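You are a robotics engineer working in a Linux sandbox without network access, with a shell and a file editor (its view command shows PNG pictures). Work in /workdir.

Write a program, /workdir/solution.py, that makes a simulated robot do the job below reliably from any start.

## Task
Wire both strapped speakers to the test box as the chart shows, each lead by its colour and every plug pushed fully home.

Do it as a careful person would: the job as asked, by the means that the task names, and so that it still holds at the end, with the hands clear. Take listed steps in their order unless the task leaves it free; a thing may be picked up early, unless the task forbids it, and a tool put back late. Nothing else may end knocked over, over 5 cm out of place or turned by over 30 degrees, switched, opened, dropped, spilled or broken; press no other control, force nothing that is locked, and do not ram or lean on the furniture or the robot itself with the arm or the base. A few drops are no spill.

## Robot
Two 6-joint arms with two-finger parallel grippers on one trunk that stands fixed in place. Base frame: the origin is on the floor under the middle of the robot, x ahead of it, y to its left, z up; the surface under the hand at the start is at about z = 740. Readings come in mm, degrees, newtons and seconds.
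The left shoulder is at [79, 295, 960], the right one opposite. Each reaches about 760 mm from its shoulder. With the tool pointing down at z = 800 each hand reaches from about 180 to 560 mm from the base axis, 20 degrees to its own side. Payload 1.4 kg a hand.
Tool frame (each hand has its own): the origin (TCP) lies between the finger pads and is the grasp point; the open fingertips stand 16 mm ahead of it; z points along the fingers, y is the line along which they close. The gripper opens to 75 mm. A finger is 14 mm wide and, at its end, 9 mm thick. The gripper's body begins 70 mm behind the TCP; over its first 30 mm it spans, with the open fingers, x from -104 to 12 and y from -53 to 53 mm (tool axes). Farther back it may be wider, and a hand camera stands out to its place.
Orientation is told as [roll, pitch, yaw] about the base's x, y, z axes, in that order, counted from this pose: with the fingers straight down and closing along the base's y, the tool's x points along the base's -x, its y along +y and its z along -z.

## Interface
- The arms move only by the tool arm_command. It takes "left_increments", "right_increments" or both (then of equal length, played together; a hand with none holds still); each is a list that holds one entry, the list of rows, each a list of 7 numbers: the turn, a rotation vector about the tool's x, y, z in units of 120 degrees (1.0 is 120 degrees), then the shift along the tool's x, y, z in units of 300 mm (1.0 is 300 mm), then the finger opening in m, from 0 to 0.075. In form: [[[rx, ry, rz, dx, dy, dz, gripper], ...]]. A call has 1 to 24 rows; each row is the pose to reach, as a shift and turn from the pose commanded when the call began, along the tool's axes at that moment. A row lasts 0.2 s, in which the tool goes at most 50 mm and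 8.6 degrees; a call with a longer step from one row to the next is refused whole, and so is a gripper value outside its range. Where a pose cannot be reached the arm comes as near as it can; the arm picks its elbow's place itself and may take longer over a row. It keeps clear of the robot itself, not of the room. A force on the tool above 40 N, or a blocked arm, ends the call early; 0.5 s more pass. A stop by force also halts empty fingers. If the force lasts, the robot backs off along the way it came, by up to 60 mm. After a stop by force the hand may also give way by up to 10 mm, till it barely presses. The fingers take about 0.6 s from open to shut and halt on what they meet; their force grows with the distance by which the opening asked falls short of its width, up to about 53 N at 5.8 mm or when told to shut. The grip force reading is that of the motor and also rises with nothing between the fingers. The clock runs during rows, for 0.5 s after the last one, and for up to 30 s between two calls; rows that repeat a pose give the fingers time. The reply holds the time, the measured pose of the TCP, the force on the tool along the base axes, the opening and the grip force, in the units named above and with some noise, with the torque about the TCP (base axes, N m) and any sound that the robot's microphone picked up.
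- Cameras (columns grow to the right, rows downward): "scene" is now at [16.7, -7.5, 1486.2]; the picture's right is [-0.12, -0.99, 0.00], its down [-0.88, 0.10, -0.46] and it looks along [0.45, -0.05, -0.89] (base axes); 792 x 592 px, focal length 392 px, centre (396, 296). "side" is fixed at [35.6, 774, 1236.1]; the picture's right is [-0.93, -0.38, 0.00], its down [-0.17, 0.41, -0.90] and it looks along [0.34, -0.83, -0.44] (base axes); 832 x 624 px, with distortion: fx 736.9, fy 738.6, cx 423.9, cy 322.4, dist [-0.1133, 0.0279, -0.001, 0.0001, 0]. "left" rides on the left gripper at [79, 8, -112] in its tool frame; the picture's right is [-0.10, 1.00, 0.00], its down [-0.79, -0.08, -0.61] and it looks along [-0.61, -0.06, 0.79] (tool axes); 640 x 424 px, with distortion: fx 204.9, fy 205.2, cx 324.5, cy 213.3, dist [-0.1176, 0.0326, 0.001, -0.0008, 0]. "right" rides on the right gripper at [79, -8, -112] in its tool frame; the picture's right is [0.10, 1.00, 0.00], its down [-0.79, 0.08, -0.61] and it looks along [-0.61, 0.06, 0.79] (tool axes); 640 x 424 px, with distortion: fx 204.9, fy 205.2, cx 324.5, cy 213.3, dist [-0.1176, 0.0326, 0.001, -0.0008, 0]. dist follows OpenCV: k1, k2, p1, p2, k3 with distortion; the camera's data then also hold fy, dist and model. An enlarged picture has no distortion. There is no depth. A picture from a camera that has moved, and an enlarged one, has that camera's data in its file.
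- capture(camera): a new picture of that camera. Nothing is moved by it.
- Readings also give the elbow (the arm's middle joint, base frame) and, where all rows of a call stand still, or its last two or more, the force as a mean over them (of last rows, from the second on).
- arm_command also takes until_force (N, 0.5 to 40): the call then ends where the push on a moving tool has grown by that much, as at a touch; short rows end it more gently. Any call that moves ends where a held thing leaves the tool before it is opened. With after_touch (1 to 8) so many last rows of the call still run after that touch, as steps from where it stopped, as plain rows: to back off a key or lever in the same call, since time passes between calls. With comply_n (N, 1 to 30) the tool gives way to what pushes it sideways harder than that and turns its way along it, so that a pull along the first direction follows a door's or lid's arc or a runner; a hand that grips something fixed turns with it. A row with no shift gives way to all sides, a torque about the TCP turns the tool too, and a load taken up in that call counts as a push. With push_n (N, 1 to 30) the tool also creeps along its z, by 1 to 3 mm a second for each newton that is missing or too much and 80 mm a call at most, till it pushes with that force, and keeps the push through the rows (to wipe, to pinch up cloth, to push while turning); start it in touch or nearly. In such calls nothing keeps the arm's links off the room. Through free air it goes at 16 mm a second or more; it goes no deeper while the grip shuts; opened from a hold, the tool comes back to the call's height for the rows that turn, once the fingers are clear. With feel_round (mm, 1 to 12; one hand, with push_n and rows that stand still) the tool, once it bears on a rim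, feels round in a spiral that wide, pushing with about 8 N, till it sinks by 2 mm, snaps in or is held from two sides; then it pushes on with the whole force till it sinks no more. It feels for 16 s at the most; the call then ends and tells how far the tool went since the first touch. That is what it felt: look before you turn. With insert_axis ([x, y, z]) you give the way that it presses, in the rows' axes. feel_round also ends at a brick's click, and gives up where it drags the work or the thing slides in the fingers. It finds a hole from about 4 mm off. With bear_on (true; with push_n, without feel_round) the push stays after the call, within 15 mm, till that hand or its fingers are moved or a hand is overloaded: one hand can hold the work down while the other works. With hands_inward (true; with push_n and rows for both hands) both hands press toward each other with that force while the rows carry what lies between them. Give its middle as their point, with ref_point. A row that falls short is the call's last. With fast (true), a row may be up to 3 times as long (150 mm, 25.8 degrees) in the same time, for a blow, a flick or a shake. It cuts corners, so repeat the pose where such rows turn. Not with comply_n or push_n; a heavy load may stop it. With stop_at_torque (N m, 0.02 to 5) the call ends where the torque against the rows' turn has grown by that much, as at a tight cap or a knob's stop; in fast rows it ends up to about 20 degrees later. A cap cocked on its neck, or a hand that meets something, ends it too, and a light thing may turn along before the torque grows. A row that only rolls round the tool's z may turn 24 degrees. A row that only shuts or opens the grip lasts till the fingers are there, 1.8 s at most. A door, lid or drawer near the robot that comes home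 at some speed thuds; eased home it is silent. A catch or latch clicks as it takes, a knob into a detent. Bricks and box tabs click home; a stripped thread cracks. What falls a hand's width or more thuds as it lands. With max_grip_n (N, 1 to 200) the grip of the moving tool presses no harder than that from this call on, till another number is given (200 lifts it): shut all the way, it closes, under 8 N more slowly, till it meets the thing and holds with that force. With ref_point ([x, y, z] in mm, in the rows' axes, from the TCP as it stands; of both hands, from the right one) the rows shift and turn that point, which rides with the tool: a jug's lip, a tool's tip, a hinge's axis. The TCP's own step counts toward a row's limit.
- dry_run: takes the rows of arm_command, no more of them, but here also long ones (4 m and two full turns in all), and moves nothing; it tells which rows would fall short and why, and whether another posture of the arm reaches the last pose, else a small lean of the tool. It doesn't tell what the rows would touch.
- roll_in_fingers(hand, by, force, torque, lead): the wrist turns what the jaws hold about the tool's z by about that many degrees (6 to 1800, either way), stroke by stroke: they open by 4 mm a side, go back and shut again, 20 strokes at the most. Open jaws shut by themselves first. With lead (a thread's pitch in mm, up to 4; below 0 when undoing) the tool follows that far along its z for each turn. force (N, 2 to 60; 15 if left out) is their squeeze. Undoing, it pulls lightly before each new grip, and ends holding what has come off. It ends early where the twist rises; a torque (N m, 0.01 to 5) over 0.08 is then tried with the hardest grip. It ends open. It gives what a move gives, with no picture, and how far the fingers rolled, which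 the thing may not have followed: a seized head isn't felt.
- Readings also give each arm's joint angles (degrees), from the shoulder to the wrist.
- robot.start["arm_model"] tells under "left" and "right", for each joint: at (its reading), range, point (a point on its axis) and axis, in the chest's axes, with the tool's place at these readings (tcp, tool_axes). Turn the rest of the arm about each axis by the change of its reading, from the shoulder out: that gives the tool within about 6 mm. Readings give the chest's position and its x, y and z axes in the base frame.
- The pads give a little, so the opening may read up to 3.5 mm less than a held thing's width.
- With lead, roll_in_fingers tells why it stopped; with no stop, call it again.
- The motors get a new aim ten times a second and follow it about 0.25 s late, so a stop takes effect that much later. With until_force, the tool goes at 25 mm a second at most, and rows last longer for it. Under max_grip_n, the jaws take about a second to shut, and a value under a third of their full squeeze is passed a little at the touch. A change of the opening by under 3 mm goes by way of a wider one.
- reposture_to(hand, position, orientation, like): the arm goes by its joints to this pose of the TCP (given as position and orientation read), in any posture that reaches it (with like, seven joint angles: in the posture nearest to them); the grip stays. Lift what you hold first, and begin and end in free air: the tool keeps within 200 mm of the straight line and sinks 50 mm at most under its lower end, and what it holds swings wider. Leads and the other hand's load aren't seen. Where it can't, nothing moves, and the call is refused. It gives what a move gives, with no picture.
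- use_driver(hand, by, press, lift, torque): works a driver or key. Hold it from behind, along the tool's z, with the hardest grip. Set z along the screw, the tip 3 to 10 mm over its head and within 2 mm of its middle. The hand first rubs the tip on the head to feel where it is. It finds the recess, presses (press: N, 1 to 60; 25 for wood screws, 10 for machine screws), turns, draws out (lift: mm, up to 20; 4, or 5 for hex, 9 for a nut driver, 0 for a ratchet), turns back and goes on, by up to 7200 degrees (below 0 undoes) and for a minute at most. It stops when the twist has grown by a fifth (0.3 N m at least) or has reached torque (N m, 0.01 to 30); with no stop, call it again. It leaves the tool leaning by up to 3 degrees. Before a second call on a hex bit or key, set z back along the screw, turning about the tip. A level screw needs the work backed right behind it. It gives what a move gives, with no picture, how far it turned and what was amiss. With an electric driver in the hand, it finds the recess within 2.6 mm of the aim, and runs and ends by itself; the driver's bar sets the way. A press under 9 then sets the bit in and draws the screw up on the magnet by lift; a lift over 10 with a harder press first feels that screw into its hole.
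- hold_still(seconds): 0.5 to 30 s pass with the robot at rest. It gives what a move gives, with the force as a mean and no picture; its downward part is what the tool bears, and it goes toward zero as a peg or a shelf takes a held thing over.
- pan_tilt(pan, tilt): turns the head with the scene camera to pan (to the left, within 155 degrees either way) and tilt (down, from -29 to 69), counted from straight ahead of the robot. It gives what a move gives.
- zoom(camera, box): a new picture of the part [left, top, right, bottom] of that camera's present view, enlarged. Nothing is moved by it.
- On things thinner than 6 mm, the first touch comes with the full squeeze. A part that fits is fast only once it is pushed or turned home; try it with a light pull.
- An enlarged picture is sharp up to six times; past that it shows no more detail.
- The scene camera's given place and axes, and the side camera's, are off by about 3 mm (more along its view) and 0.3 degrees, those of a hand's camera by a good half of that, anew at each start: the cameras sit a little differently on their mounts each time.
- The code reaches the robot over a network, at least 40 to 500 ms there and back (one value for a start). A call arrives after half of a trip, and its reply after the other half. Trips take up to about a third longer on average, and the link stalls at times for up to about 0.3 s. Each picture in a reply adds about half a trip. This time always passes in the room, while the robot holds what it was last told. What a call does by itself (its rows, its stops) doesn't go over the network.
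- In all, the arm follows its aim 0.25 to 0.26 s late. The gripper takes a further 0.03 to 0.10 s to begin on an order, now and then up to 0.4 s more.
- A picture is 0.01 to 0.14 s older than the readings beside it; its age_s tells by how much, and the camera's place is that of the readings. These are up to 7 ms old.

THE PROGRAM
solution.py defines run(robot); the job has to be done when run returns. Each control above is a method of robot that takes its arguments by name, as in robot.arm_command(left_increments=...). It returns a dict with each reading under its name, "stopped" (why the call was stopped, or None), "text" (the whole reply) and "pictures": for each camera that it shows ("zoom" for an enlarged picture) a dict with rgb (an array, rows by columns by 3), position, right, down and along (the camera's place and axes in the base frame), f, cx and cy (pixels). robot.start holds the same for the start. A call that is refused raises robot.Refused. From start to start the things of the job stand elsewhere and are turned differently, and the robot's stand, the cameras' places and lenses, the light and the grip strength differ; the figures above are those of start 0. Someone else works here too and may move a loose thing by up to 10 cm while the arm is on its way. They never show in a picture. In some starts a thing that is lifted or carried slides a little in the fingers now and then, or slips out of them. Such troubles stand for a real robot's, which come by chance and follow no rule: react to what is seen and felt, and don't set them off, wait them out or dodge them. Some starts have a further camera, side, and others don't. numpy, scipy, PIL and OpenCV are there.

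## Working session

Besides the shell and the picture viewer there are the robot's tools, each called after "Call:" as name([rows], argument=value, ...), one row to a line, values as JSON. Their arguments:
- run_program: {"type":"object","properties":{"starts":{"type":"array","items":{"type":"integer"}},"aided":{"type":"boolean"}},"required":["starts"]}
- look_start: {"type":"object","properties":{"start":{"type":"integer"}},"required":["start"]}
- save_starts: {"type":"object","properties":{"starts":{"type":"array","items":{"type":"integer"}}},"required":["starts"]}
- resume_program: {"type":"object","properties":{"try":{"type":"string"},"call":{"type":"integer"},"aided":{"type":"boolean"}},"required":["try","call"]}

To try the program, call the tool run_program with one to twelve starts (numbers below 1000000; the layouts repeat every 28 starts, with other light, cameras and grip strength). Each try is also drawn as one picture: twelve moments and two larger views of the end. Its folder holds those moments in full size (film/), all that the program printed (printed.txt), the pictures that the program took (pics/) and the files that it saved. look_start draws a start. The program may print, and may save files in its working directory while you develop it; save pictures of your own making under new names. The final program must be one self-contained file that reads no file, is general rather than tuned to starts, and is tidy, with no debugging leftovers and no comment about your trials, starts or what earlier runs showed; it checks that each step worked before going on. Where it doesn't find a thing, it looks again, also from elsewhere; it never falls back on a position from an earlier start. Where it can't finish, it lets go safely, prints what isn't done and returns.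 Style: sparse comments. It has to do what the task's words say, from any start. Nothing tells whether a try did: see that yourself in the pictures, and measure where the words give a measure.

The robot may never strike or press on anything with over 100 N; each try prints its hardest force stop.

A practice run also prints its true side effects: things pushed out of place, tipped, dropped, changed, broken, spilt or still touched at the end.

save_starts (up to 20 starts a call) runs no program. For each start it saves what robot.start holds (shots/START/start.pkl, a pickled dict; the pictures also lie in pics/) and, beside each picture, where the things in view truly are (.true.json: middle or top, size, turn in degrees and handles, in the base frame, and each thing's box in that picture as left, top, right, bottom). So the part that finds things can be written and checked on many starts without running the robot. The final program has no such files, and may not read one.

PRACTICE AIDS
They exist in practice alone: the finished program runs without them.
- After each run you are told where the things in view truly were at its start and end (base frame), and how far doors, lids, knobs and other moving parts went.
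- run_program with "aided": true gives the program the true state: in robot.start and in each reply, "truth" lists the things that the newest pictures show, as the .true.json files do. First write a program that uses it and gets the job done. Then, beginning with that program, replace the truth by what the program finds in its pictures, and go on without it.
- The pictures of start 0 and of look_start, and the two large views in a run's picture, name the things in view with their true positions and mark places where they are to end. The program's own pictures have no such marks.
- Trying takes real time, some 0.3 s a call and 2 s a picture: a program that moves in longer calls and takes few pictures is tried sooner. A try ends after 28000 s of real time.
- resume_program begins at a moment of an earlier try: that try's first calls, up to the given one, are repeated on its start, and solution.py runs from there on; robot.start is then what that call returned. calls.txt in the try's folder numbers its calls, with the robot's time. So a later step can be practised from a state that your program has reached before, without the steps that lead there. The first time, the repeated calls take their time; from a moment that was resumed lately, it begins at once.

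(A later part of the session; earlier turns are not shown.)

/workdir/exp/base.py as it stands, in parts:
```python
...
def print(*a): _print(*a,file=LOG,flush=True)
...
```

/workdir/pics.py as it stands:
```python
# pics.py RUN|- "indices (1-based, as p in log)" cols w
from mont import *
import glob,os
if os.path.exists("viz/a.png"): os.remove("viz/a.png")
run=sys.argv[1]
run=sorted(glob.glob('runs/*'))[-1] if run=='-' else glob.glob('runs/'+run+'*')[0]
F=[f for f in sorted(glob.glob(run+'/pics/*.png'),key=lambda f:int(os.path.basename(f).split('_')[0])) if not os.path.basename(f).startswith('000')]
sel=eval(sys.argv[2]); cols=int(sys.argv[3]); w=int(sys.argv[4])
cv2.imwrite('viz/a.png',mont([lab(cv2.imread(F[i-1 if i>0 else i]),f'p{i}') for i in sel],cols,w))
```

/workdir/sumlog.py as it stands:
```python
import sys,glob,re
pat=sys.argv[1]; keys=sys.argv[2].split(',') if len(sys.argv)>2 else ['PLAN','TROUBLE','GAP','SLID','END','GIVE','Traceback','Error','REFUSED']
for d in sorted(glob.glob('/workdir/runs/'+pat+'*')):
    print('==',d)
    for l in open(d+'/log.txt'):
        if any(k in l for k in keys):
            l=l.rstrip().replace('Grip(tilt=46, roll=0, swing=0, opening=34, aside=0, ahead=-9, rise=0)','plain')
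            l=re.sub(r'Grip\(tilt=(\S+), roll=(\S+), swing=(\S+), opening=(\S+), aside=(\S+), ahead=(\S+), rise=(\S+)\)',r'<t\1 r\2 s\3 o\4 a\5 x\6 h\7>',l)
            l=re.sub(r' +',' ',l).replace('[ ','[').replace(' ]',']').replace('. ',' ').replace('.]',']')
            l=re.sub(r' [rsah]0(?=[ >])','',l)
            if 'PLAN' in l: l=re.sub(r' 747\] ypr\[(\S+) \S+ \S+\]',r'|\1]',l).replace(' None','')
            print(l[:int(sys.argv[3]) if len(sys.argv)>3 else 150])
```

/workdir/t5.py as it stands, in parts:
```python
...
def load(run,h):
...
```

Call:
run_program(starts=[87,97,101,105,58,91,113,14,25,15,36,27])

```text
start 87: the program ran to its end; ended at 1531 s after 1862 calls; force stops 1, the hardest at 162 N; side effects: none; picture: runs/023_start87/film.png
truly, at the start (base frame, mm): green audio lead middle [287.0, -249.0, 744.0]; green audio plug middle [226.0, -85.0, 747.0], turned 163.0 degrees; green audio plug middle [270.0, -78.0, 747.0], turned -135.0 degrees; blue audio lead middle [362.0, 235.0, 743.0]; blue audio plug middle [342.0, 77.0, 747.0], turned -69.0 degrees; blue audio plug middle [382.0, 60.0, 747.0], turned 87.0 degrees; red power lead middle [238.0, 328.0, 743.0]; red power plug middle [182.0, 166.0, 747.0], turned 39.0 degrees; red power plug middle [225.0, 157.0, 747.0], turned 38.0 degrees; yellow power lead middle [308.0, -278.0, 744.0]; yellow power plug middle [342.0, -111.0, 747.0], turned -179.0 degrees; yellow power plug middle [382.0, -124.0, 747.0], turned 128.0 degrees
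truly, at the end (base frame, mm): green audio lead middle [387.0, 131.0, 768.0]; green audio plug middle [438.0, 75.0, 788.0], turned -73.0 degrees; green audio plug middle [438.0, 343.0, 788.0], turned 87.0 degrees; blue audio lead middle [301.0, -29.0, 756.0]; blue audio plug middle [438.0, -205.0, 788.0], turned -170.0 degrees; blue audio plug middle [438.0, 165.0, 788.0], turned -120.0 degrees; red power lead middle [284.0, 152.0, 760.0]; red power plug middle [436.0, 15.0, 788.0], turned -115.0 degrees; red power plug middle [436.0, 287.0, 788.0], turned -168.0 degrees; yellow power lead middle [387.0, -64.0, 769.0]; yellow power plug middle [436.0, -75.0, 788.0], turned -16.0 degrees; yellow power plug middle [436.0, -264.0, 788.0], turned 77.0 degrees
Trying again: the fingers shut to 0.1 mm, not on the green plug
Trying again: another lead hung on the green plug
Trying again: the fingers shut to 0.7 mm, not on the red cord
Trying again: the fingers shut to 1.2 mm, not on the red cord
Trying again: the fingers shut to 0.6 mm, not on the red cord
Trying again: the fingers shut to 1.2 mm, not on the red cord
All eight plugs are home.

start 97: the program ran to its end; ended at 825 s after 826 calls; force stops 0; side effects: none; picture: runs/023_start97/film.png
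truly, at the start (base frame, mm): green audio lead middle [339.0, -278.0, 743.0]; green audio plug middle [291.0, -111.0, 747.0], turned -56.0 degrees; green audio plug middle [335.0, -104.0, 747.0], turned -47.0 degrees; blue audio lead middle [391.0, 220.0, 743.0]; blue audio plug middle [340.0, 58.0, 747.0], turned 77.0 degrees; blue audio plug middle [383.0, 47.0, 747.0], turned 72.0 degrees; red power lead middle [280.0, 325.0, 743.0]; red power plug middle [233.0, 160.0, 747.0], turned 42.0 degrees; red power plug middle [276.0, 153.0, 747.0], turned 41.0 degrees; yellow power lead middle [274.0, -180.0, 743.0]; yellow power plug middle [268.0, -10.0, 747.0], turned 85.0 degrees; yellow power plug middle [311.0, -15.0, 747.0], turned 79.0 degrees
truly, at the end (base frame, mm): green audio lead middle [290.0, 174.0, 757.0]; green audio plug middle [438.0, 343.0, 788.0], turned 35.0 degrees; green audio plug middle [438.0, 75.0, 788.0], turned 80.0 degrees; blue audio lead middle [293.0, -16.0, 760.0]; blue audio plug middle [438.0, -205.0, 788.0], turned -142.0 degrees; blue audio plug middle [438.0, 165.0, 788.0], turned -135.0 degrees; red power lead middle [283.0, 152.0, 758.0]; red power plug middle [436.0, 15.0, 788.0], turned -7.0 degrees; red power plug middle [436.0, 287.0, 788.0], turned 129.0 degrees; yellow power lead middle [274.0, -183.0, 756.0]; yellow power plug middle [436.0, -75.0, 788.0], turned 3.0 degrees; yellow power plug middle [436.0, -265.0, 788.0], turned -3.0 degrees
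Trying again: the green plug doesn't enter HIGH
Trying again: another lead hung on the red plug
Trying again: another lead hung on the red plug
Trying again: the fingers shut to 1.0 mm, not on the green cord
Trying again: the fingers shut to 1.0 mm, not on the green cord
All eight plugs are home.

start 101: the program ran to its end; ended at 1310 s after 1040 calls; force stops 1, the hardest at 40 N; side effects: none; picture: runs/023_start101/film.png
truly, at the start (base frame, mm): green audio lead middle [187.0, -297.0, 743.0]; green audio plug middle [209.0, -118.0, 747.0], turned 76.0 degrees; green audio plug middle [235.0, -140.0, 747.0], turned 66.0 degrees; blue audio lead middle [407.0, 376.0, 743.0]; blue audio plug middle [365.0, 207.0, 747.0], turned -64.0 degrees; blue audio plug middle [408.0, 202.0, 747.0], turned -67.0 degrees; red power lead middle [179.0, 170.0, 741.0]; red power plug middle [261.0, 20.0, 747.0], turned -162.0 degrees; red power plug middle [297.0, 46.0, 747.0], turned -154.0 degrees; yellow power lead middle [294.0, -167.0, 743.0]; yellow power plug middle [360.0, -14.0, 747.0], turned 158.0 degrees; yellow power plug middle [402.0, -29.0, 747.0], turned 83.0 degrees; wiring chart middle [695.0, 72.0, 873.0], turned -89.0 degrees
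truly, at the end (base frame, mm): green audio lead middle [301.0, 219.0, 767.0]; green audio plug middle [438.0, 75.0, 788.0], turned -107.0 degrees; green audio plug middle [438.0, 343.0, 788.0], turned -29.0 degrees; blue audio lead middle [341.0, -9.0, 760.0]; blue audio plug middle [438.0, 165.0, 788.0], turned -133.0 degrees; blue audio plug middle [438.0, -205.0, 788.0], turned -142.0 degrees; red power lead middle [327.0, 116.0, 762.0]; red power plug middle [436.0, 287.0, 788.0], turned -142.0 degrees; red power plug middle [436.0, 15.0, 788.0], turned -132.0 degrees; yellow power lead middle [284.0, -131.0, 755.0]; yellow power plug middle [436.0, -75.0, 788.0], turned -35.0 degrees; yellow power plug middle [436.0, -265.0, 788.0], turned 82.0 degrees
Trying again: the blue plug doesn't enter black AUX
Trying again: the blue plug doesn't enter black AUX
Trying again: the fingers don't get down to the green plug
Trying again: another lead hung on the green plug
All eight plugs are home.

start 105: the program ran to its end; ended at 1374 s after 1287 calls; force stops 2, the hardest at 40 N; side effects: none; picture: runs/023_start105/film.png
truly, at the start (base frame, mm): green audio lead middle [414.0, -285.0, 743.0]; green audio plug middle [322.0, -138.0, 747.0], turned -31.0 degrees; green audio plug middle [363.0, -119.0, 747.0], turned -31.0 degrees; blue audio lead middle [455.0, 358.0, 743.0]; blue audio plug middle [416.0, 207.0, 747.0], turned -74.0 degrees; blue audio plug middle [452.0, 182.0, 747.0], turned 79.0 degrees; red power lead middle [363.0, 263.0, 743.0]; red power plug middle [389.0, 102.0, 747.0], turned 79.0 degrees; red power plug middle [433.0, 103.0, 747.0], turned 108.0 degrees; yellow power lead middle [506.0, -74.0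, 743.0]; yellow power plug middle [471.0, 85.0, 747.0], turned 111.0 degrees; yellow power plug middle [513.0, 99.0, 747.0], turned 104.0 degrees
truly, at the end (base frame, mm): green audio lead middle [391.0, 168.0, 758.0]; green audio plug middle [538.0, 343.0, 788.0], turned -24.0 degrees; green audio plug middle [538.0, 75.0, 788.0], turned -83.0 degrees; blue audio lead middle [409.0, 0.0, 761.0]; blue audio plug middle [538.0, -205.0, 788.0], turned 89.0 degrees; blue audio plug middle [538.0, 165.0, 788.0], turned -101.0 degrees; red power lead middle [399.0, 131.0, 758.0]; red power plug middle [536.0, 15.0, 788.0], turned -97.0 degrees; red power plug middle [536.0, 287.0, 788.0], turned 175.0 degrees; yellow power lead middle [435.0, -160.0, 761.0]; yellow power plug middle [535.0, -75.0, 788.0], turned -67.0 degrees; yellow power plug middle [535.0, -265.0, 788.0], turned -133.0 degrees
Trying again: a cord hangs over the blue plug's pin
Trying again: a cord hangs over the blue plug's pin
Trying again: a cord hangs over the blue plug's pin
Trying again: a cord hangs over the blue plug's pin
Trying again: a cord hangs over the blue plug's pin
Trying again: a cord hangs over the blue plug's pin
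Trying again: a cord hangs over the blue plug's pin
Trying again: a cord hangs over the blue plug's pin
Trying again: a cord hangs over the blue plug's pin
All eight plugs are home.

start 58: the program ran to its end; ended at 1824 s after 2313 calls; force stops 0; side effects: none; picture: runs/023_start58/film.png
truly, at the start (base frame, mm): green audio lead middle [297.0, -203.0, 743.0]; green audio plug middle [259.0, -33.0, 747.0], turned -50.0 degrees; green audio plug middle [302.0, -29.0, 747.0], turned -50.0 degrees; blue audio lead middle [431.0, 296.0, 743.0]; blue audio plug middle [415.0, 123.0, 747.0], turned -55.0 degrees; blue audio plug middle [459.0, 124.0, 747.0], turned -58.0 degrees; red power lead middle [331.0, 198.0, 743.0]; red power plug middle [319.0, 51.0, 747.0], turned 0.0 degrees; red power plug middle [358.0, 29.0, 747.0], turned 73.0 degrees; yellow power lead middle [404.0, -206.0, 743.0]; yellow power plug middle [374.0, -51.0, 747.0], turned 155.0 degrees; yellow power plug middle [414.0, -32.0, 747.0], turned 113.0 degrees
truly, at the end (base frame, mm): green audio lead middle [350.0, -98.0, 753.0]; green audio plug middle [374.0, 13.0, 747.0], turned -60.0 degrees; green audio plug middle [488.0, 25.0, 788.0], turned -50.0 degrees; blue audio lead middle [431.0, 296.0, 743.0]; blue audio plug middle [415.0, 123.0, 747.0], turned -55.0 degrees; blue audio plug middle [459.0, 124.0, 747.0], turned -58.0 degrees; red power lead middle [267.0, -51.0, 749.0]; red power plug middle [302.0, 51.0, 749.0], turned -105.0 degrees; red power plug middle [486.0, -35.0, 788.0], turned 31.0 degrees; yellow power lead middle [380.0, -250.0, 757.0]; yellow power plug middle [486.0, -125.0, 788.0], turned -153.0 degrees; yellow power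 plug middle [486.0, -315.0, 788.0], turned 46.0 degrees
he red plug isn't where it was
Trying again: the red plug isn't where it was
Trying again: the fingers shut to 0.0 mm, not on the red cord
Trying again: the blue plug isn't where it was
Trying again: the fingers shut to 0.0 mm, not on the red cord
Trying again: the blue plug isn't where it was
Trying again: the red plug isn't where it was
Trying again: the blue plug isn't where it was
Trying again: the red plug isn't where it was
Trying again: the blue cord isn't where it was
Trying again: the blue plug isn't where it was
Trying again: the blue cord isn't where it was
Trying again: the red cord isn't where it was
Trying again: the red cord isn't where it was
Trying again: the blue plug isn't where it was
Trying again: the blue cord isn't where it was
Trying again: the red plug isn't where it was
Trying again: the fingers shut to 0.0 mm, not on the red cord
Trying again: the red plug isn't where it was
Trying again: the red cord isn't where it was
Trying again: the blue plug isn't where it was
Trying again: the fingers shut to 0.0 mm, not on the red plug
Trying again: the blue plug isn't where it was
Trying again: the red plug isn't where it was
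Trying again: the blue cord isn't where it was
Trying again: the blue plug isn't where it was
Trying again: the fingers shut to 0.0 mm, not on the red cord
Trying again: the red cord isn't where it was
Trying again: the blue plug isn't where it was
Trying again: the blue cord isn't where it was
Trying again: the blue plug isn't where it was
Trying again: the blue cord isn't where it was
Trying again: the red plug isn't where it was
Trying again: the red cord isn't where it was
Trying again: the red plug isn't where it was
Trying again: the fingers shut to 1.2 mm, not on the red cord
Trying again: the blue cord isn't where it was
Trying again: the blue plug isn't where it was
Trying again: the blue plug isn't where it was
Trying again: the red cord isn't where it was
Trying again: the red cord isn't where it was
Trying again: the blue plug isn't where it was
Trying again: the red plug isn't where it was
Trying again: the red plug isn't where it was
Trying again: the blue plug isn't where it was
Trying again: the blue cord isn't where it was
Trying again: the blue plug isn't where it was
Trying again: the blue cord isn't where it was
Trying again: the fingers shut to 0.0 mm, not on the red cord
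Trying again: the red cord isn't where it was
Not done: green in teal AUX, red in teal DC IN, blue in LOW, blue in black AUX

start 91: the program ran to its end; ended at 3965 s after 3823 calls; force stops 1, the hardest at 40 N; side effects: none; picture: runs/023_start91/film.png
truly, at the start (base frame, mm): green audio lead middle [226.0, -333.0, 743.0]; green audio plug middle [211.0, -159.0, 747.0], turned -91.0 degrees; green audio plug middle [255.0, -162.0, 747.0], turned -91.0 degrees; blue audio lead middle [416.0, 146.0, 777.0]; blue audio plug middle [336.0, 11.0, 747.0], turned 109.0 degrees; blue audio plug middle [373.0, -14.0, 747.0], turned 72.0 degrees; red power lead middle [286.0, 188.0, 743.0]; red power plug middle [191.0, 45.0, 747.0], turned 24.0 degrees; red power plug middle [231.0, 26.0, 747.0], turned 23.0 degrees; yellow power lead middle [229.0, -217.0, 743.0]; yellow power plug middle [253.0, -47.0, 747.0], turned 0.0 degrees; yellow power plug middle [296.0, -58.0, 747.0], turned 40.0 degrees; wiring chart middle [705.0, -147.0, 873.0], turned -90.0 degrees
truly, at the end (base frame, mm): green audio lead middle [319.0, 90.0, 766.0]; green audio plug middle [438.0, 243.0, 788.0], turned 136.0 degrees; green audio plug middle [438.0, -25.0, 788.0], turned -63.0 degrees; blue audio lead middle [372.0, -119.0, 776.0]; blue audio plug middle [438.0, 65.0, 788.0], turned -90.0 degrees; blue audio plug middle [438.0, -305.0, 788.0], turned 180.0 degrees; red power lead middle [367.0, 24.0, 772.0]; red power plug middle [436.0, -85.0, 788.0], turned 90.0 degrees; red power plug middle [436.0, 187.0, 788.0], turned -132.0 degrees; yellow power lead middle [290.0, -250.0, 756.0]; yellow power plug middle [436.0, -365.0, 788.0], turned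 26.0 degrees; yellow power plug middle [435.0, -175.0, 788.0], turned 11.0 degrees
Trying again: the yellow plug doesn't enter 12 V
Trying again: the yellow plug doesn't enter black DC IN
Trying again: the yellow plug doesn't enter black DC IN
Trying again: the yellow plug doesn't enter black DC IN
Trying again: the green plug doesn't enter HIGH
Trying again: the fingers shut to 18.0 mm, not on the blue plug
Trying again: the fingers shut to 17.6 mm, not on the blue plug
Trying again: the fingers shut to 17.6 mm, not on the blue plug
Trying again: the blue plug has shifted in the fingers
Trying again: the blue plug has shifted in the fingers
Trying again: the fingers shut to 17.6 mm, not on the blue plug
Trying again: the fingers shut to 17.9 mm, not on the blue plug
Trying again: the blue plug has shifted in the fingers
Trying again: the blue plug doesn't enter black AUX
Trying again: the blue plug doesn't enter black AUX
Trying again: another lead hung on the blue plug
Trying again: the fingers shut to 18.0 mm, not on the blue plug
Trying again: the blue plug doesn't enter black AUX
Trying again: another lead hung on the blue plug
Trying again: another lead hung on the blue plug
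Trying again: another lead hung on the blue plug
Trying again: another lead hung on the blue plug
Trying again: the red plug doesn't enter 5 V
Trying again: the red plug doesn't enter 5 V
Trying again: the red plug doesn't enter 5 V
Trying again: the left arm was stopped: out of reach
Trying again: the green cord isn't where it was
Trying again: the green cord isn't where it was
Trying again: the green cord isn't where it was
Trying again: the green cord isn't where it was
Trying again: the left arm was stopped: out of reach
Trying again: the green cord isn't where it was
All eight plugs are home.

start 113: the program ran to its end; ended at 971 s after 965 calls; force stops 0; side effects: none; picture: runs/023_start113/film.png
truly, at the start (base frame, mm): green audio lead middle [337.0, -103.0, 744.0]; green audio plug middle [222.0, 20.0, 747.0], turned 117.0 degrees; green audio plug middle [259.0, 44.0, 747.0], turned 165.0 degrees; blue audio lead middle [260.0, 239.0, 743.0]; blue audio plug middle [344.0, 87.0, 747.0], turned 128.0 degrees; blue audio plug middle [379.0, 113.0, 747.0], turned -35.0 degrees; red power lead middle [297.0, 270.0, 743.0]; red power plug middle [242.0, 99.0, 747.0], turned -101.0 degrees; red power plug middle [289.0, 109.0, 747.0], turned -93.0 degrees; yellow power lead middle [281.0, -196.0, 743.0]; yellow power plug middle [278.0, -25.0, 747.0], turned 89.0 degrees; yellow power plug middle [321.0, -29.0, 747.0], turned 132.0 degrees
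truly, at the end (base frame, mm): green audio lead middle [303.0, 147.0, 759.0]; green audio plug middle [438.0, 343.0, 788.0], turned 1.0 degrees; green audio plug middle [438.0, 75.0, 788.0], turned 38.0 degrees; blue audio lead middle [309.0, 10.0, 763.0]; blue audio plug middle [438.0, -205.0, 788.0], turned 101.0 degrees; blue audio plug middle [438.0, 165.0, 788.0], turned -145.0 degrees; red power lead middle [295.0, 109.0, 760.0]; red power plug middle [436.0, 15.0, 788.0], turned -149.0 degrees; red power plug middle [435.0, 287.0, 787.0], turned -167.0 degrees; yellow power lead middle [300.0, -125.0, 755.0]; yellow power plug middle [436.0, -75.0, 788.0], turned -44.0 degrees; yellow power plug middle [436.0, -264.0, 788.0], turned 82.0 degrees
Trying again: the green plug doesn't enter teal AUX
Trying again: the fingers shut to 18.0 mm, not on the green plug
Trying again: the fingers shut to 17.5 mm, not on the green plug
Trying again: the fingers shut to 17.5 mm, not on the green plug
Trying again: the green cord isn't where it was
Trying again: the green plug doesn't enter teal AUX
All eight plugs are home.

start 14: the program ran to its end; ended at 629 s after 529 calls; force stops 1, the hardest at 40 N; side effects: none; picture: runs/023_start14/film.png
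truly, at the start (base frame, mm): green audio lead middle [221.0, -282.0, 741.0]; green audio plug middle [275.0, -117.0, 747.0], turned -19.0 degrees; green audio plug middle [315.0, -136.0, 747.0], turned -26.0 degrees; blue audio lead middle [299.0, 102.0, 743.0]; blue audio plug middle [391.0, -48.0, 747.0], turned 118.0 degrees; blue audio plug middle [423.0, -17.0, 747.0], turned -30.0 degrees; red power lead middle [323.0, 197.0, 743.0]; red power plug middle [245.0, 44.0, 747.0], turned -108.0 degrees; red power plug middle [287.0, 30.0, 747.0], turned 8.0 degrees; yellow power lead middle [419.0, -344.0, 743.0]; yellow power plug middle [408.0, -173.0, 747.0], turned 101.0 degrees; yellow power plug middle [452.0, -176.0, 747.0], turned 131.0 degrees
truly, at the end (base frame, mm): green audio lead middle [332.0, 89.0, 758.0]; green audio plug middle [488.0, 243.0, 788.0], turned 21.0 degrees; green audio plug middle [488.0, -25.0, 788.0], turned -64.0 degrees; blue audio lead middle [395.0, -57.0, 763.0]; blue audio plug middle [488.0, -305.0, 788.0], turned -94.0 degrees; blue audio plug middle [488.0, 65.0, 788.0], turned -168.0 degrees; red power lead middle [341.0, 56.0, 757.0]; red power plug middle [486.0, -84.0, 788.0], turned -94.0 degrees; red power plug middle [486.0, 186.0, 788.0], turned 115.0 degrees; yellow power lead middle [328.0, -265.0, 756.0]; yellow power plug middle [485.0, -175.0, 788.0], turned -147.0 degrees; yellow power plug middle [486.0, -365.0, 788.0], turned 153.0 degrees; radio module middle [-25.0, 630.0, 760.0], turned 0.0 degrees
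All eight plugs are home.

start 25: the program ran to its end; ended at 690 s after 586 calls; force stops 0; side effects: none; picture: runs/023_start25/film.png
truly, at the start (base frame, mm): green audio lead middle [254.0, -318.0, 743.0]; green audio plug middle [282.0, -147.0, 747.0], turned -71.0 degrees; green audio plug middle [324.0, -159.0, 747.0], turned -72.0 degrees; blue audio lead middle [362.0, 177.0, 743.0]; blue audio plug middle [416.0, 12.0, 747.0], turned -32.0 degrees; blue audio plug middle [456.0, 31.0, 747.0], turned -35.0 degrees; red power lead middle [214.0, 112.0, 741.0]; red power plug middle [235.0, -58.0, 747.0], turned -165.0 degrees; red power plug middle [278.0, -48.0, 747.0], turned -170.0 degrees; yellow power lead middle [399.0, -275.0, 743.0]; yellow power plug middle [371.0, -105.0, 747.0], turned 106.0 degrees; yellow power plug middle [415.0, -104.0, 747.0], turned 137.0 degrees
truly, at the end (base frame, mm): green audio lead middle [361.0, -7.0, 761.0]; green audio plug middle [488.0, 193.0, 788.0], turned 82.0 degrees; green audio plug middle [488.0, -75.0, 788.0], turned -76.0 degrees; blue audio lead middle [363.0, -129.0, 759.0]; blue audio plug middle [488.0, -355.0, 788.0], turned 147.0 degrees; blue audio plug middle [488.0, 15.0, 788.0], turned -147.0 degrees; red power lead middle [344.0, 25.0, 758.0]; red power plug middle [486.0, -135.0, 788.0], turned 98.0 degrees; red power plug middle [486.0, 137.0, 788.0], turned -144.0 degrees; yellow power lead middle [414.0, -382.0, 757.0]; yellow power plug middle [486.0, -225.0, 788.0], turned 172.0 degrees; yellow power plug middle [486.0, -415.0, 788.0], turned 94.0 degrees; radio module middle [-25.0, 580.0, 760.0], turned 0.0 degrees
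Trying again: the fingers shut to 1.1 mm, not on the red cord
All eight plugs are home.

start 15: the program ran to its end; ended at 861 s after 886 calls; force stops 1, the hardest at 40 N; side effects: none; picture: runs/023_start15/film.png
truly, at the start (base frame, mm): green audio lead middle [423.0, -119.0, 743.0]; green audio plug middle [312.0, 16.0, 747.0], turned -140.0 degrees; green audio plug middle [351.0, 37.0, 747.0], turned -157.0 degrees; blue audio lead middle [506.0, 324.0, 743.0]; blue audio plug middle [448.0, 160.0, 747.0], turned -69.0 degrees; blue audio plug middle [491.0, 151.0, 747.0], turned -72.0 degrees; red power lead middle [300.0, 324.0, 743.0]; red power plug middle [308.0, 153.0, 747.0], turned 61.0 degrees; red power plug middle [351.0, 161.0, 747.0], turned 60.0 degrees; yellow power lead middle [477.0, -200.0, 744.0]; yellow power plug middle [474.0, -30.0, 747.0], turned -96.0 degrees; yellow power plug middle [517.0, -31.0, 747.0], turned -75.0 degrees
truly, at the end (base frame, mm): green audio lead middle [439.0, 136.0, 767.0]; green audio plug middle [537.0, 75.0, 788.0], turned -83.0 degrees; green audio plug middle [538.0, 343.0, 788.0], turned -17.0 degrees; blue audio lead middle [423.0, -19.0, 759.0]; blue audio plug middle [538.0, 165.0, 788.0], turned -135.0 degrees; blue audio plug middle [538.0, -205.0, 788.0], turned -88.0 degrees; red power lead middle [397.0, 165.0, 757.0]; red power plug middle [536.0, 16.0, 788.0], turned -129.0 degrees; red power plug middle [536.0, 287.0, 788.0], turned 112.0 degrees; yellow power lead middle [425.0, -95.0, 761.0]; yellow power plug middle [536.0, -265.0, 788.0], turned -75.0 degrees; yellow power plug middle [535.0, -75.0, 788.0], turned -127.0 degrees; radio module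 middle [25.0, 730.0, 760.0], turned 0.0 degrees
Trying again: another lead hung on the red plug
Trying again: another lead hung on the red plug
Trying again: another lead hung on the red plug
Trying again: another lead hung on the red plug
Trying again: the fingers shut to 1.1 mm, not on the blue cord
All eight plugs are home.

start 36: the program ran to its end; ended at 1980 s after 1812 calls; force stops 6, the hardest at 48 N; side effects: none; picture: runs/023_start36/film.png
truly, at the start (base frame, mm): green audio lead middle [346.0, -304.0, 743.0]; green audio plug middle [271.0, -147.0, 747.0], turned -92.0 degrees; green audio plug middle [313.0, -134.0, 747.0], turned 132.0 degrees; blue audio lead middle [343.0, 282.0, 744.0]; blue audio plug middle [441.0, 135.0, 747.0], turned -51.0 degrees; blue audio plug middle [473.0, 174.0, 747.0], turned -49.0 degrees; red power lead middle [383.0, 268.0, 743.0]; red power plug middle [342.0, 101.0, 747.0], turned 120.0 degrees; red power plug middle [383.0, 98.0, 747.0], turned -58.0 degrees; yellow power lead middle [298.0, -339.0, 744.0]; yellow power plug middle [369.0, -184.0, 747.0], turned -119.0 degrees; yellow power plug middle [406.0, -206.0, 747.0], turned -121.0 degrees
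truly, at the end (base frame, mm): green audio lead middle [355.0, 55.0, 755.0]; green audio plug middle [488.0, 243.0, 788.0], turned -4.0 degrees; green audio plug middle [488.0, -25.0, 788.0], turned -76.0 degrees; blue audio lead middle [364.0, -119.0, 764.0]; blue audio plug middle [488.0, 65.0, 788.0], turned -99.0 degrees; blue audio plug middle [488.0, -305.0, 788.0], turned 133.0 degrees; red power lead middle [407.0, 100.0, 766.0]; red power plug middle [485.0, 187.0, 788.0], turned 101.0 degrees; red power plug middle [486.0, -85.0, 788.0], turned -115.0 degrees; yellow power lead middle [352.0, -203.0, 758.0]; yellow power plug middle [486.0, -175.0, 788.0], turned -101.0 degrees; yellow power plug middle [486.0, -365.0, 788.0], turned -17.0 degrees; radio module middle [-25.0, 630.0, 760.0], turned 0.0 degrees
Trying again: the fingers don't get down to the blue plug
Trying again: another lead hung on the red plug
Trying again: another lead hung on the red plug
Trying again: another lead hung on the red plug
Trying again: the left arm was stopped: stopped in row 12 (left hand): the force on the tool passed its limit at 40 N (the readings are from after the stop); the commanded pose is now the measured one
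Laying the plug down where it is: the left arm was stopped: stopped in row 10 (left hand): the arm was blocked; the commanded pose is now the measured one
Trying again: the blue plug isn't where it was
Trying again: the blue cord isn't where it was
Trying again: the blue cord isn't where it was
Trying again: the blue plug isn't where it was
Trying again: the blue cord isn't where it was
Trying again: the blue plug isn't where it was
Trying again: the fingers don't get down to the blue plug
Trying again: the left arm was stopped: stopped in row 2 (left hand): the force on the tool passed its limit at 41 N (the readings are from after the stop); the commanded pose is now the measured one
Trying again: the fingers don't get down to the blue plug
Trying again: the left arm was stopped: stopped in row 1 (left hand): the force on the tool passed its limit at 44 N (the readings are from after the stop); the commanded pose is now the measured one
Trying again: the left arm was stopped: stopped in row 1 (left hand): the force on the tool passed its limit at 48 N (the readings are from after the stop); the commanded pose is now the measured one
Trying again: the left arm was stopped: stopped in row 1 (left hand): the force on the tool passed its limit at 42 N (the readings are from after the stop); the commanded pose is now the measured one
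Trying again: the fingers don't get down to the blue plug
Trying again: the blue plug isn't where it was
Trying again: the blue cord isn't where it was
Trying again: the fingers shut to 17.5 mm, not on the blue plug
Trying again: the fingers shut to 17.4 mm, not on the blue plug
Trying again: the fingers shut to 17.8 mm, not on the blue plug
Trying again: the blue cord isn't where it was
Trying again: the blue plug doesn't enter black AUX
All eight plugs are home.

start 27: the program ran to its end; ended at 708 s after 520 calls; force stops 0; side effects: none; picture: runs/023_start27/film.png
truly, at the start (base frame, mm): green audio lead middle [324.0, -302.0, 743.0]; green audio plug middle [265.0, -138.0, 747.0], turned -43.0 degrees; green audio plug middle [308.0, -129.0, 747.0], turned -43.0 degrees; blue audio lead middle [449.0, 207.0, 743.0]; blue audio plug middle [412.0, 38.0, 747.0], turned -62.0 degrees; blue audio plug middle [456.0, 34.0, 747.0], turned -65.0 degrees; red power lead middle [234.0, 107.0, 742.0]; red power plug middle [307.0, -49.0, 747.0], turned -155.0 degrees; red power plug middle [344.0, -25.0, 747.0], turned -158.0 degrees; yellow power lead middle [414.0, -324.0, 743.0]; yellow power plug middle [372.0, -158.0, 747.0], turned 111.0 degrees; yellow power plug middle [416.0, -153.0, 747.0], turned 142.0 degrees
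truly, at the end (base frame, mm): green audio lead middle [387.0, 22.0, 770.0]; green audio plug middle [488.0, 243.0, 788.0], turned 91.0 degrees; green audio plug middle [488.0, -25.0, 788.0], turned -82.0 degrees; blue audio lead middle [376.0, -113.0, 763.0]; blue audio plug middle [488.0, 65.0, 788.0], turned -108.0 degrees; blue audio plug middle [488.0, -305.0, 788.0], turned -92.0 degrees; red power lead middle [333.0, 47.0, 756.0]; red power plug middle [486.0, -85.0, 788.0], turned -122.0 degrees; red power plug middle [486.0, 187.0, 788.0], turned 146.0 degrees; yellow power lead middle [382.0, -188.0, 769.0]; yellow power plug middle [485.0, -175.0, 788.0], turned -122.0 degrees; yellow power plug middle [486.0, -365.0, 788.0], turned 80.0 degrees; radio module middle [-25.0, 630.0, 760.0], turned 0.0 degrees
All eight plugs are home.
```

```bash
cd /workdir; cp -r src src_v4; cat sh.sh; grep -n "passed its limit\|blocked" runs/023_start87/log.txt | cut -c1-330; python sumlog.py 023_start87 PLAN,TROUBLE,SURVEY,GIVE,GUESS,END 170 | cut -c1-170 | awk 'NR>1' | grep -v "SURVEY" | head -70
```

```text
#!/bin/bash
# sh.sh RUN a b [w]
awk -v a=$2 -v b=$3 '{n=substr($1,2)+0} n>=a && n<=b' runs/$1/log.txt | grep -v -E '\] (learn|sockets|  way)' | sed -E "s/ +/ /g; s/\[ /[/g; s/ \]/]/g; s/lag \[[^]]*\] //; s/, 'insert_axis.*\}/}/; s/stopped in row/STOP/; s/\(the readings.*//; s/; the commanded.*//" | cut -c1-${4:-170}
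476:[490 p111]   mv r [236.5 -50.3 784.9] ypr[102.8  49.5  -1.3] lag [0. 0. 0. 0. 0. 0.] F [1.2, 2.1, -4.0] w 15.6 stopped in row 1 (right hand): the force on the tool passed its limit at 162 N (the readings are from after the stop); the commanded pose is now the measured one  
[62 p15] PLAN yellow [380.4 -123.1|75] right plain 9
[109 p26] PLAN blue [381.9 62.6|-113.6] left <t0 o34 x-2> [364 -20|-90]
[136 p32] PLAN blue [358.3 -14.9|-99.5] left plain 2
[177 p43] PLAN yellow [339.2 -111.4|73.7] right plain 7
[229 p56] PLAN blue [341.3 78.9|-111.9] left plain [364 -180|0]
[259 p63] PLAN blue [363.8 -181.7|-19.1] right plain 8
[335 p78] PLAN red [224.6 159.6|-101.5] left plain 1
[394 p91] PLAN green [262.1 -68.7|95.8] right <t46 o13 x-34 h0.0> [364 0|-30]
[422 p95] PLAN green [365.5 10.7|16.5] left plain 0
[475 p106] PLAN green [214.8 -37.6|105.2] right <t46 o34 x-2> [274 -20|90]
[491 p111] TROUBLE the fingers shut to 0.1 mm, not on the green plug
[499 p113] PLAN green [233.8 -21|94.2] right plain 4
[523 p117] TROUBLE another lead hung on the green plug
[531 p119] PLAN green [229.7 -25.6|101.7] right <t23 o34 x-2> [244 80|90]
[559 p125] PLAN green [246.2 61.5|80.6] right plain 4
[819 p141] PLAN red [178.3 164|-101.6] left <t46 s180 o20 x-34 h0.0> ('TUG', array([234., 466]), array([334., 360., 910]))
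[830 p143] TROUBLE the fingers shut to 0.7 mm, not on the red cord
[1038 p149] PLAN red [178.1 164.3|-101.7] left <t46 s180 o20 x-34 h0.0> ('TUG', array([233., 466]), array([334., 360., 910]))
[1050 p151] TROUBLE the fingers shut to 1.2 mm, not on the red cord
[1268 p157] PLAN red [178.3 163.7|-101.5] left <t46 s180 o20 x-34 h0.0> ('TUG', array([232., 465]), array([334., 360., 910]))
[1279 p159] TROUBLE the fingers shut to 0.6 mm, not on the red cord
[1405 p165] PLAN red [177.9 162.5|-101.5] left <t46 s180 o20 x-34 h0.0> ('TUG', array([230., 464]), array([334., 360., 910]))
[1417 p167] TROUBLE the fingers shut to 1.2 mm, not on the red cord
[1614 p173] PLAN red [177.6 164.1|-101.5] left <t46 s180 o20 x-34 h0.0> ('TUG', array([231., 464]), array([334., 360., 910]))
[1743 p181] PLAN red [174.5 171.2|-107.4] left <t0 o20 x-34 h0.0> ('TUG', array([223., 345]), array([334., 180., 850]))
[1785 p189] PLAN red [162.3 141.8|-157.9] left <t0 s180 o20 x-106 h0.0> [244 120|-90]
[1812 p193] PLAN red [258.8 126.2|-83.2] left plain 5
[1862 p212] END real 1383 cpu 86 sim None
```

```bash
cd /workdir; grep -n "learn\|sockets\|bench" runs/023_start58/log.txt | head -24 | cut -c1-230
```

```text
3:[11 p6] bench [498.3   4.5 787.5] ypr[-0.2 -0.   0. ] [ 298.46  242.24  120.     75.     30.    -30.    -75.   -120.   -249.34 -309.1 ] [-1.16 -0.01  1.71] {0: 'green', 1: 'red', 2: 'blue', 4: 'green', 5: 'red', 7: 'yellow', 8: 
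5:[15 p7] sockets [6, 7, 4, 3, 9]
6:[15 p7] learn 5 cost 18.2 step 10.3 True [ 0.7  2.  -1.  -0.6  0.6 -1.8  0.   0.  -0.  -0.   0.  -0.  -0.8 -1.9  1.4 -0.1  0.   0.   3.5 -8.8 -2.5  0.4 -0.1]
8:[19 p8] sockets [7, 6, 4, 1, 3]
9:[19 p8] learn 5 cost 61.6 step 37.3 REJECTED [ 0.7  2.  -1.  -0.6  0.6 -1.8  0.   0.  -0.  -0.   0.  -0.  -0.8 -1.9  1.4 -0.1  0.   0.   3.5 -8.8 -2.5  0.4 -0.1]
11:[23 p9] sockets [4, 5, 3]
12:[23 p9] learn 3 cost 60.7 step 5.3 REJECTED [ 0.7  2.  -1.  -0.6  0.6 -1.8  0.   0.  -0.  -0.   0.  -0.  -0.8 -1.9  1.4 -0.1  0.   0.   3.5 -8.8 -2.5  0.4 -0.1]
14:[27 p10] sockets [7, 6, 5, 4, 3, 2, 1]
15:[27 p10] learn 7 cost 240.4 step 106.5 REJECTED [ 0.7  2.  -1.  -0.6  0.6 -1.8  0.   0.  -0.  -0.   0.  -0.  -0.8 -1.9  1.4 -0.1  0.   0.   3.5 -8.8 -2.5  0.4 -0.1]
17:[31 p11] sockets [7, 1, 3, 6, 4]
18:[31 p11] learn 5 cost 25.1 step 16.2 True [ 0.9  1.8 -0.8  0.3  0.2 -1.6  0.1  0.1 -0.  -0.1 -0.2  0.2  2.4 -4.   1.2 -0.1  0.   0.1 10.1 -8.6 -6.6 -0.3 -0.1]
20:[35 p12] sockets [9, 4, 6, 7, 3]
21:[35 p12] learn 5 cost 7.5 step 0.9 True [ 0.9  1.7 -0.8  0.5  0.2 -1.5 -0.   0.   0.   0.   0.   0.   2.6 -4.1  1.1 -0.1  0.   0.1 10.7 -8.4 -6.8 -0.2 -0. ]
23:[39 p13] sockets [7, 6, 4, 1, 3]
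24:[39 p13] learn 5 cost 55.1 step 28.1 REJECTED [ 0.9  1.7 -0.8  0.5  0.2 -1.5 -0.   0.   0.   0.   0.   0.   2.6 -4.1  1.1 -0.1  0.   0.1 10.7 -8.4 -6.8 -0.2 -0. ]
26:[43 p14] sockets [4, 5, 3]
27:[43 p14] learn 3 cost 58.6 step 3.5 REJECTED [ 0.9  1.7 -0.8  0.5  0.2 -1.5 -0.   0.   0.   0.   0.   0.   2.6 -4.1  1.1 -0.1  0.   0.1 10.7 -8.4 -6.8 -0.2 -0. ]
29:[47 p15] sockets [7, 6, 5, 4, 3, 2, 1]
30:[47 p15] learn 7 cost 267.1 step 98.3 REJECTED [ 0.9  1.7 -0.8  0.5  0.2 -1.5 -0.   0.   0.   0.   0.   0.   2.6 -4.1  1.1 -0.1  0.   0.1 10.7 -8.4 -6.8 -0.2 -0. ]
32:[51 p16] sockets [7, 1, 3, 6, 4]
33:[51 p16] learn 5 cost 11.8 step 4.2 True [ 0.9  1.6 -0.8  0.7  0.  -1.5  0.1  0.  -0.  -0.1 -0.2  0.1  3.7 -4.7  0.5 -0.1  0.   0.1 12.7 -8.9 -7.2 -0.3 -0. ]
36:[57 p17] sockets [7, 6, 5, 2, 3, 4]
37:[57 p17] learn 6 cost 2.4 step 2.3 True [ 0.4 -0.5 -0.1 -0.5 -1.9  1.1  0.  -0.  -0.  -0.  -0.   0.   0.3  0.4 -0.3 -0.  -0.   0.  -2.2  1.1  0.1 -0.1 -0. ]
39:[61 p18] sockets [9, 8, 7, 3, 4, 2, 6, 5]
```

```bash
cd /workdir; ./sh.sh 023_start87 475 495 230; python pics.py 023_start87 "[107,108,109,110,111]" 5 340; cp viz/a.png viz/b.png; python pics.py 023_start58 "[7,8,9,10,11,17]" 3 560
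```

```text
[475 p106] option green [214.8 -37.6 747.] ypr[105.2 -0. 0.] 3.85 0.00 1.22 None [274. -20. 747.] ypr[90. -0. 0.]
[475 p106] PLAN green [214.8 -37.6 747.] ypr[105.2 -0. 0.] right Grip(tilt=46, roll=0, swing=0, opening=34, aside=0, ahead=-2, rise=0) None [274. -20. 747.] ypr[90. -0. 0.] None
[477 p106] mv r [215.6 -50. 855.2] ypr[104.4 45.7 0.7] F [-4.0, -1.1, -2.5] w 33.8 
[478 p107] plug [0.7 0.4 0.5] ypr[-0. 0.8 0.2] 0.86 0.83
[479 p107] mv r [215. -47.1 788.] ypr[105.4 46. 0.1] F [2.0, 0.1, 3.0] w 33.8 
[480 p108] plug [0.4 0.8 0.6] ypr[0.2 0.2 1.3] 0.88 0.78
[481 p108] mv r [215.2 -48.6 773.5] ypr[105.3 45.8 0.4] F [-2.5, -1.3, 5.1] w 33.8 
[482 p108] mv r [215.4 -47.3 774.] ypr[105.1 46.1 0.3] F [3.0, 1.1, 0.6] w 33.8 
[483 p108] mv r [216.3 -48.1 774.1] ypr[105.1 46. 0.3] F [-0.6, 2.1, -5.3] w 33.8 
[484 p108] mv r [213.3 -51. 759.9] ypr[104.4 45.7 1.2] F [-1.2, -2.7, 7.9] w 33.8 
[485 p109] plug low [2.11 -5.09 0.1] [2.4 -5.4 0.1] ypr[-0. 0.3 0.1] 0.52
[486 p109] mv r [213.5 -50.5 759.8] ypr[104.2 46.1 1.5] F [-5.2, -5.9, 11.5] w 33.4 
[487 p110] plug low [1.67 -5.08 0.14] [2.2 -5.2 0.1] ypr[0.1 0. -0.2] 0.5
[488 p110] mv r [213.1 -49.9 759.9] ypr[104.2 46.1 1.6] F [-6.6, -10.1, 14.6] w 33.2 
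[489 p111] plug low [1.1 -5.17 0.19] [1.8 -5.1 0.1] ypr[0.1 -0. -0.3] 0.5
[490 p111] mv r [236.5 -50.3 784.9] ypr[102.8 49.5 -1.3] F [1.2, 2.1, -4.0] w 15.6 STOP 1 (right hand): the force on the tool passed its limit at 162 N 
[491 p111] mv r [236.9 -49.8 785.6] ypr[102.8 49.5 -1.4] F [1.0, 1.5, -3.4] w 0.1 
[491 p111] TROUBLE the fingers shut to 0.1 mm, not on the green plug
[492 p111] mv r [237.5 -49.1 786.] ypr[103. 49.7 -1.8] F [2.1, 1.8, -2.4] w 11.8 
[493 p111] mv r [239.7 -48.1 859.3] ypr[104.4 50.1 -3.5] F [0.8, 1.7, -6.1] w 11.8 
[495 p111] mv r [265.1 -448.9 1000.2] ypr[-0.3 12.4 0.9] F [-4.5, 5.6, -5.1] w 11.8 
```

View /workdir/viz/b.png

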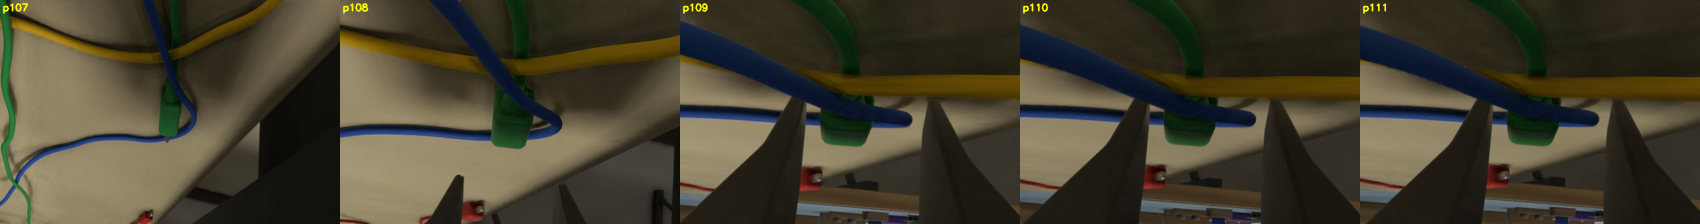

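View /workdir/viz/a.png

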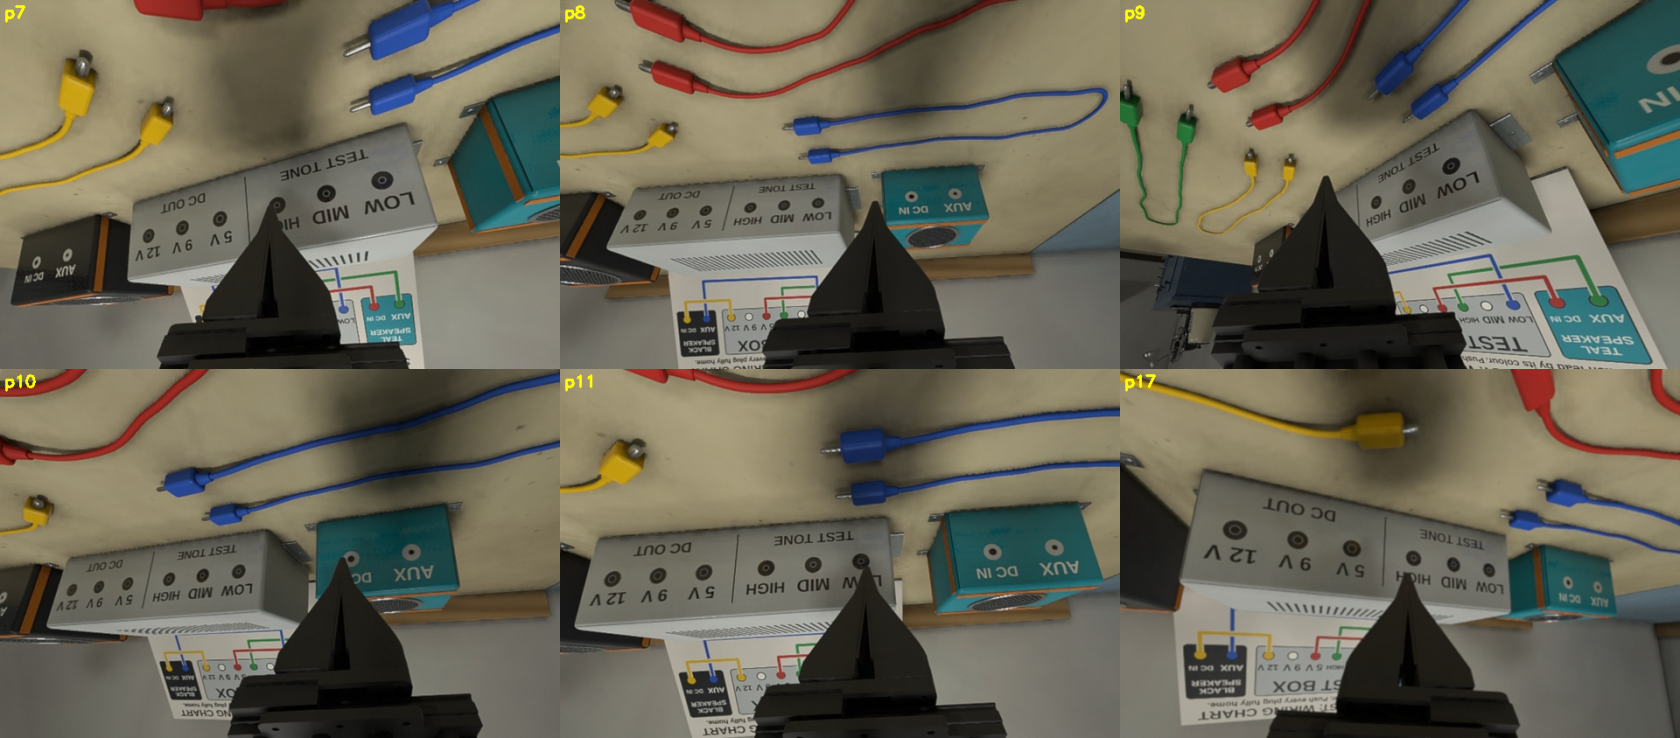

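```bash
cd /workdir; python - <<'E'
import pickle,numpy as np
st,log,mv=pickle.load(open('runs/023_start87/rec.pkl','rb'))
for i in (483,485,487,489):
    n,k,o=log[i]; print(i+1,n,np.round(np.array(k['right_increments'][0])[-1]*[120,120,120,300,300,300,1000],1),len(k['right_increments'][0]),o['right_ft_force'],o['right_ft_torque'],o['right_position'],o['right_gripper_force'])
print(log[489][2]['text'][:900])
E
grep -E "^\[(484|486|488) " runs/023_start87/log.txt | cut -c1-200; grep -E "^\[(15|19|23|27|31) " runs/023_start58/log.txt | cut -c1-100 | grep -v learn;  grep -E "^\[(14|18|22|26|30) " runs/023_start58/log.txt | cut -c1-100; grep -h "] learn" runs/023_start*/log.txt | awk '{r=($0~/REJECTED/); n++; k+=r} END{print n,k}'; for d in runs/02[13]_start*; do echo -n "$(basename $d):$(head -80 $d/log.txt | grep -c REJECTED)/$(grep -c REJECTED $d/log.txt) "; done
```

```text
484 arm_command [-0.6  0.8  0.5 18.2  5.4 13.5 34. ] 5 [-1.2, -2.7, 7.9] [-0.12, 0.09, 0.05] [211.5, -52.3, 755.4] 1.0
486 arm_command [ 0.9 -0.5 -0.9 -3.6 -8.3  1.5 34. ] 2 [-5.2, -5.9, 11.5] [-0.01, -0.26, -0.1] [211.7, -51.8, 755.4] 0.0
488 arm_command [ 0.6  0.1 -0.9 -1.8 -4.4  1.5 34. ] 2 [-6.6, -10.1, 14.6] [0.13, -0.44, -0.1] [211.3, -51.2, 755.5] 0.1
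490 arm_command [0. 0. 0. 0. 0. 0. 0.] 3 [1.2, 2.1, -4.0] [0.04, -0.04, -0.04] [235.0, -51.4, 780.8] 0.1
time_s: 611.0
left_position: [268.1, 446.4, 993.8]
left_orientation: [-1.1, -12.9, -0.9]
left_ft_force: [0.4, 0.1, -0.1]
left_mean force: [-1.62, -1.85, -1.68]
left_ft_torque: [0.02, 0.06, 0.02]
left_width: 26.5
left_gripper_force: 0.1
left_joint angles: [-35.0, -5.1, 0.0, 105.3, 69.9, 81.5, -35.3]
left_elbow: [57.2, 300.3, 1223.9]
right_position: [235.0, -51.4, 780.8]
right_orientation: [2.0, -49.2, 99.1]
right_ft_force: [1.2, 2.1, -4.0]
right_mean force: [4.57, -59.64, 99.2]
right_ft_torque: [0.04, -0.04, -0.04]
right_width: 15.6
right_gripper_force: 0.1
right_joint angles: [38.1, 17.2, 0.0, 148.9, -13.4, 47.3, -51.0]
right_elbow: [139.6, -238.2, 1213.3]
right joints allow a turn about the tool's z of: [70.0, -30.0]
chest position: [-0.1, 0.2, 960.0]
chest axes: [[1.0, 0.0, 0.0], [0.0, 1.0, 0.0001], [0.0, -0.0001, 1.0]]
head pan, tilt: [0.0, 60.0]
stops so far: 1, the hardest at 162 N

[484 p108]   mv r [213.3 -51.  759.9] ypr[104.4  45.7   1.2] lag [-0.09  1.13  0.05 -1.39  0.29 -0.4 ] F [-1.2, -2.7, 7.9] w 33.8   
[486 p109]   mv r [213.5 -50.5 759.8] ypr[104.2  46.1   1.5] lag [ 0.08  1.39 -0.82 -2.07  0.99 -0.44] F [-5.2, -5.9, 11.5] w 33.4   
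[488 p110]   mv r [213.1 -49.9 759.9] ypr[104.2  46.1   1.6] lag [ 0.24  1.64 -1.27 -2.6   1.58 -0.73] F [-6.6, -10.1, 14.6] w 33.2   
[15 p7] sockets [6, 7, 4, 3, 9]
[19 p8] sockets [7, 6, 4, 1, 3]
[23 p9] sockets [4, 5, 3]
[27 p10] sockets [7, 6, 5, 4, 3, 2, 1]
[31 p11] sockets [7, 1, 3, 6, 4]
[14 p6]   mv l [423.   25.6 845.4] ypr[-15.4  40.    0.3] lag [ 0.19  1.06 -0.32 -1.15 -0.49  0.46] 
[18 p7]   mv l [370.5 172.6 897.6] ypr[-0.4 30.2  0.1] lag [-0.54 -1.06  0.84  0.52 -0.72 -0.36] F [
[22 p8]   mv l [380.   64.8 845.8] ypr[-50.2  30.   -0.2] lag [ 0.45  0.08 -0.14 -0.28 -0.34 -0.08] 
[26 p9]   mv l [427.1 231.7 837.4] ypr[-10.3  39.8  -0.1] lag [-0.74 -0.33  0.35 -0.74  0.19  0.  ] 
[30 p10]   mv l [427.2  95.4 837.1] ypr[ 0.2 40.2 -0.5] lag [ 0.26  1.   -1.29  1.25  0.55  0.23] F 
534 18
021_start10:0/1 021_start12:0/0 021_start16:0/1 021_start30:0/0 021_start59:0/0 021_start6:0/0 021_start63:0/1 021_start69:0/0 021_start73:0/0 021_start77:0/0 021_start85:0/1 021_start9:0/0 023_start101:0/0 023_start105:0/2 023_start113:0/3 023_start14:0/1 023_start15:0/0 023_start25:0/1 023_start27:0/2 023_start36:0/1 023_start58:6/6 023_start87:0/0 023_start91:1/2 023_start97:0/0 
```

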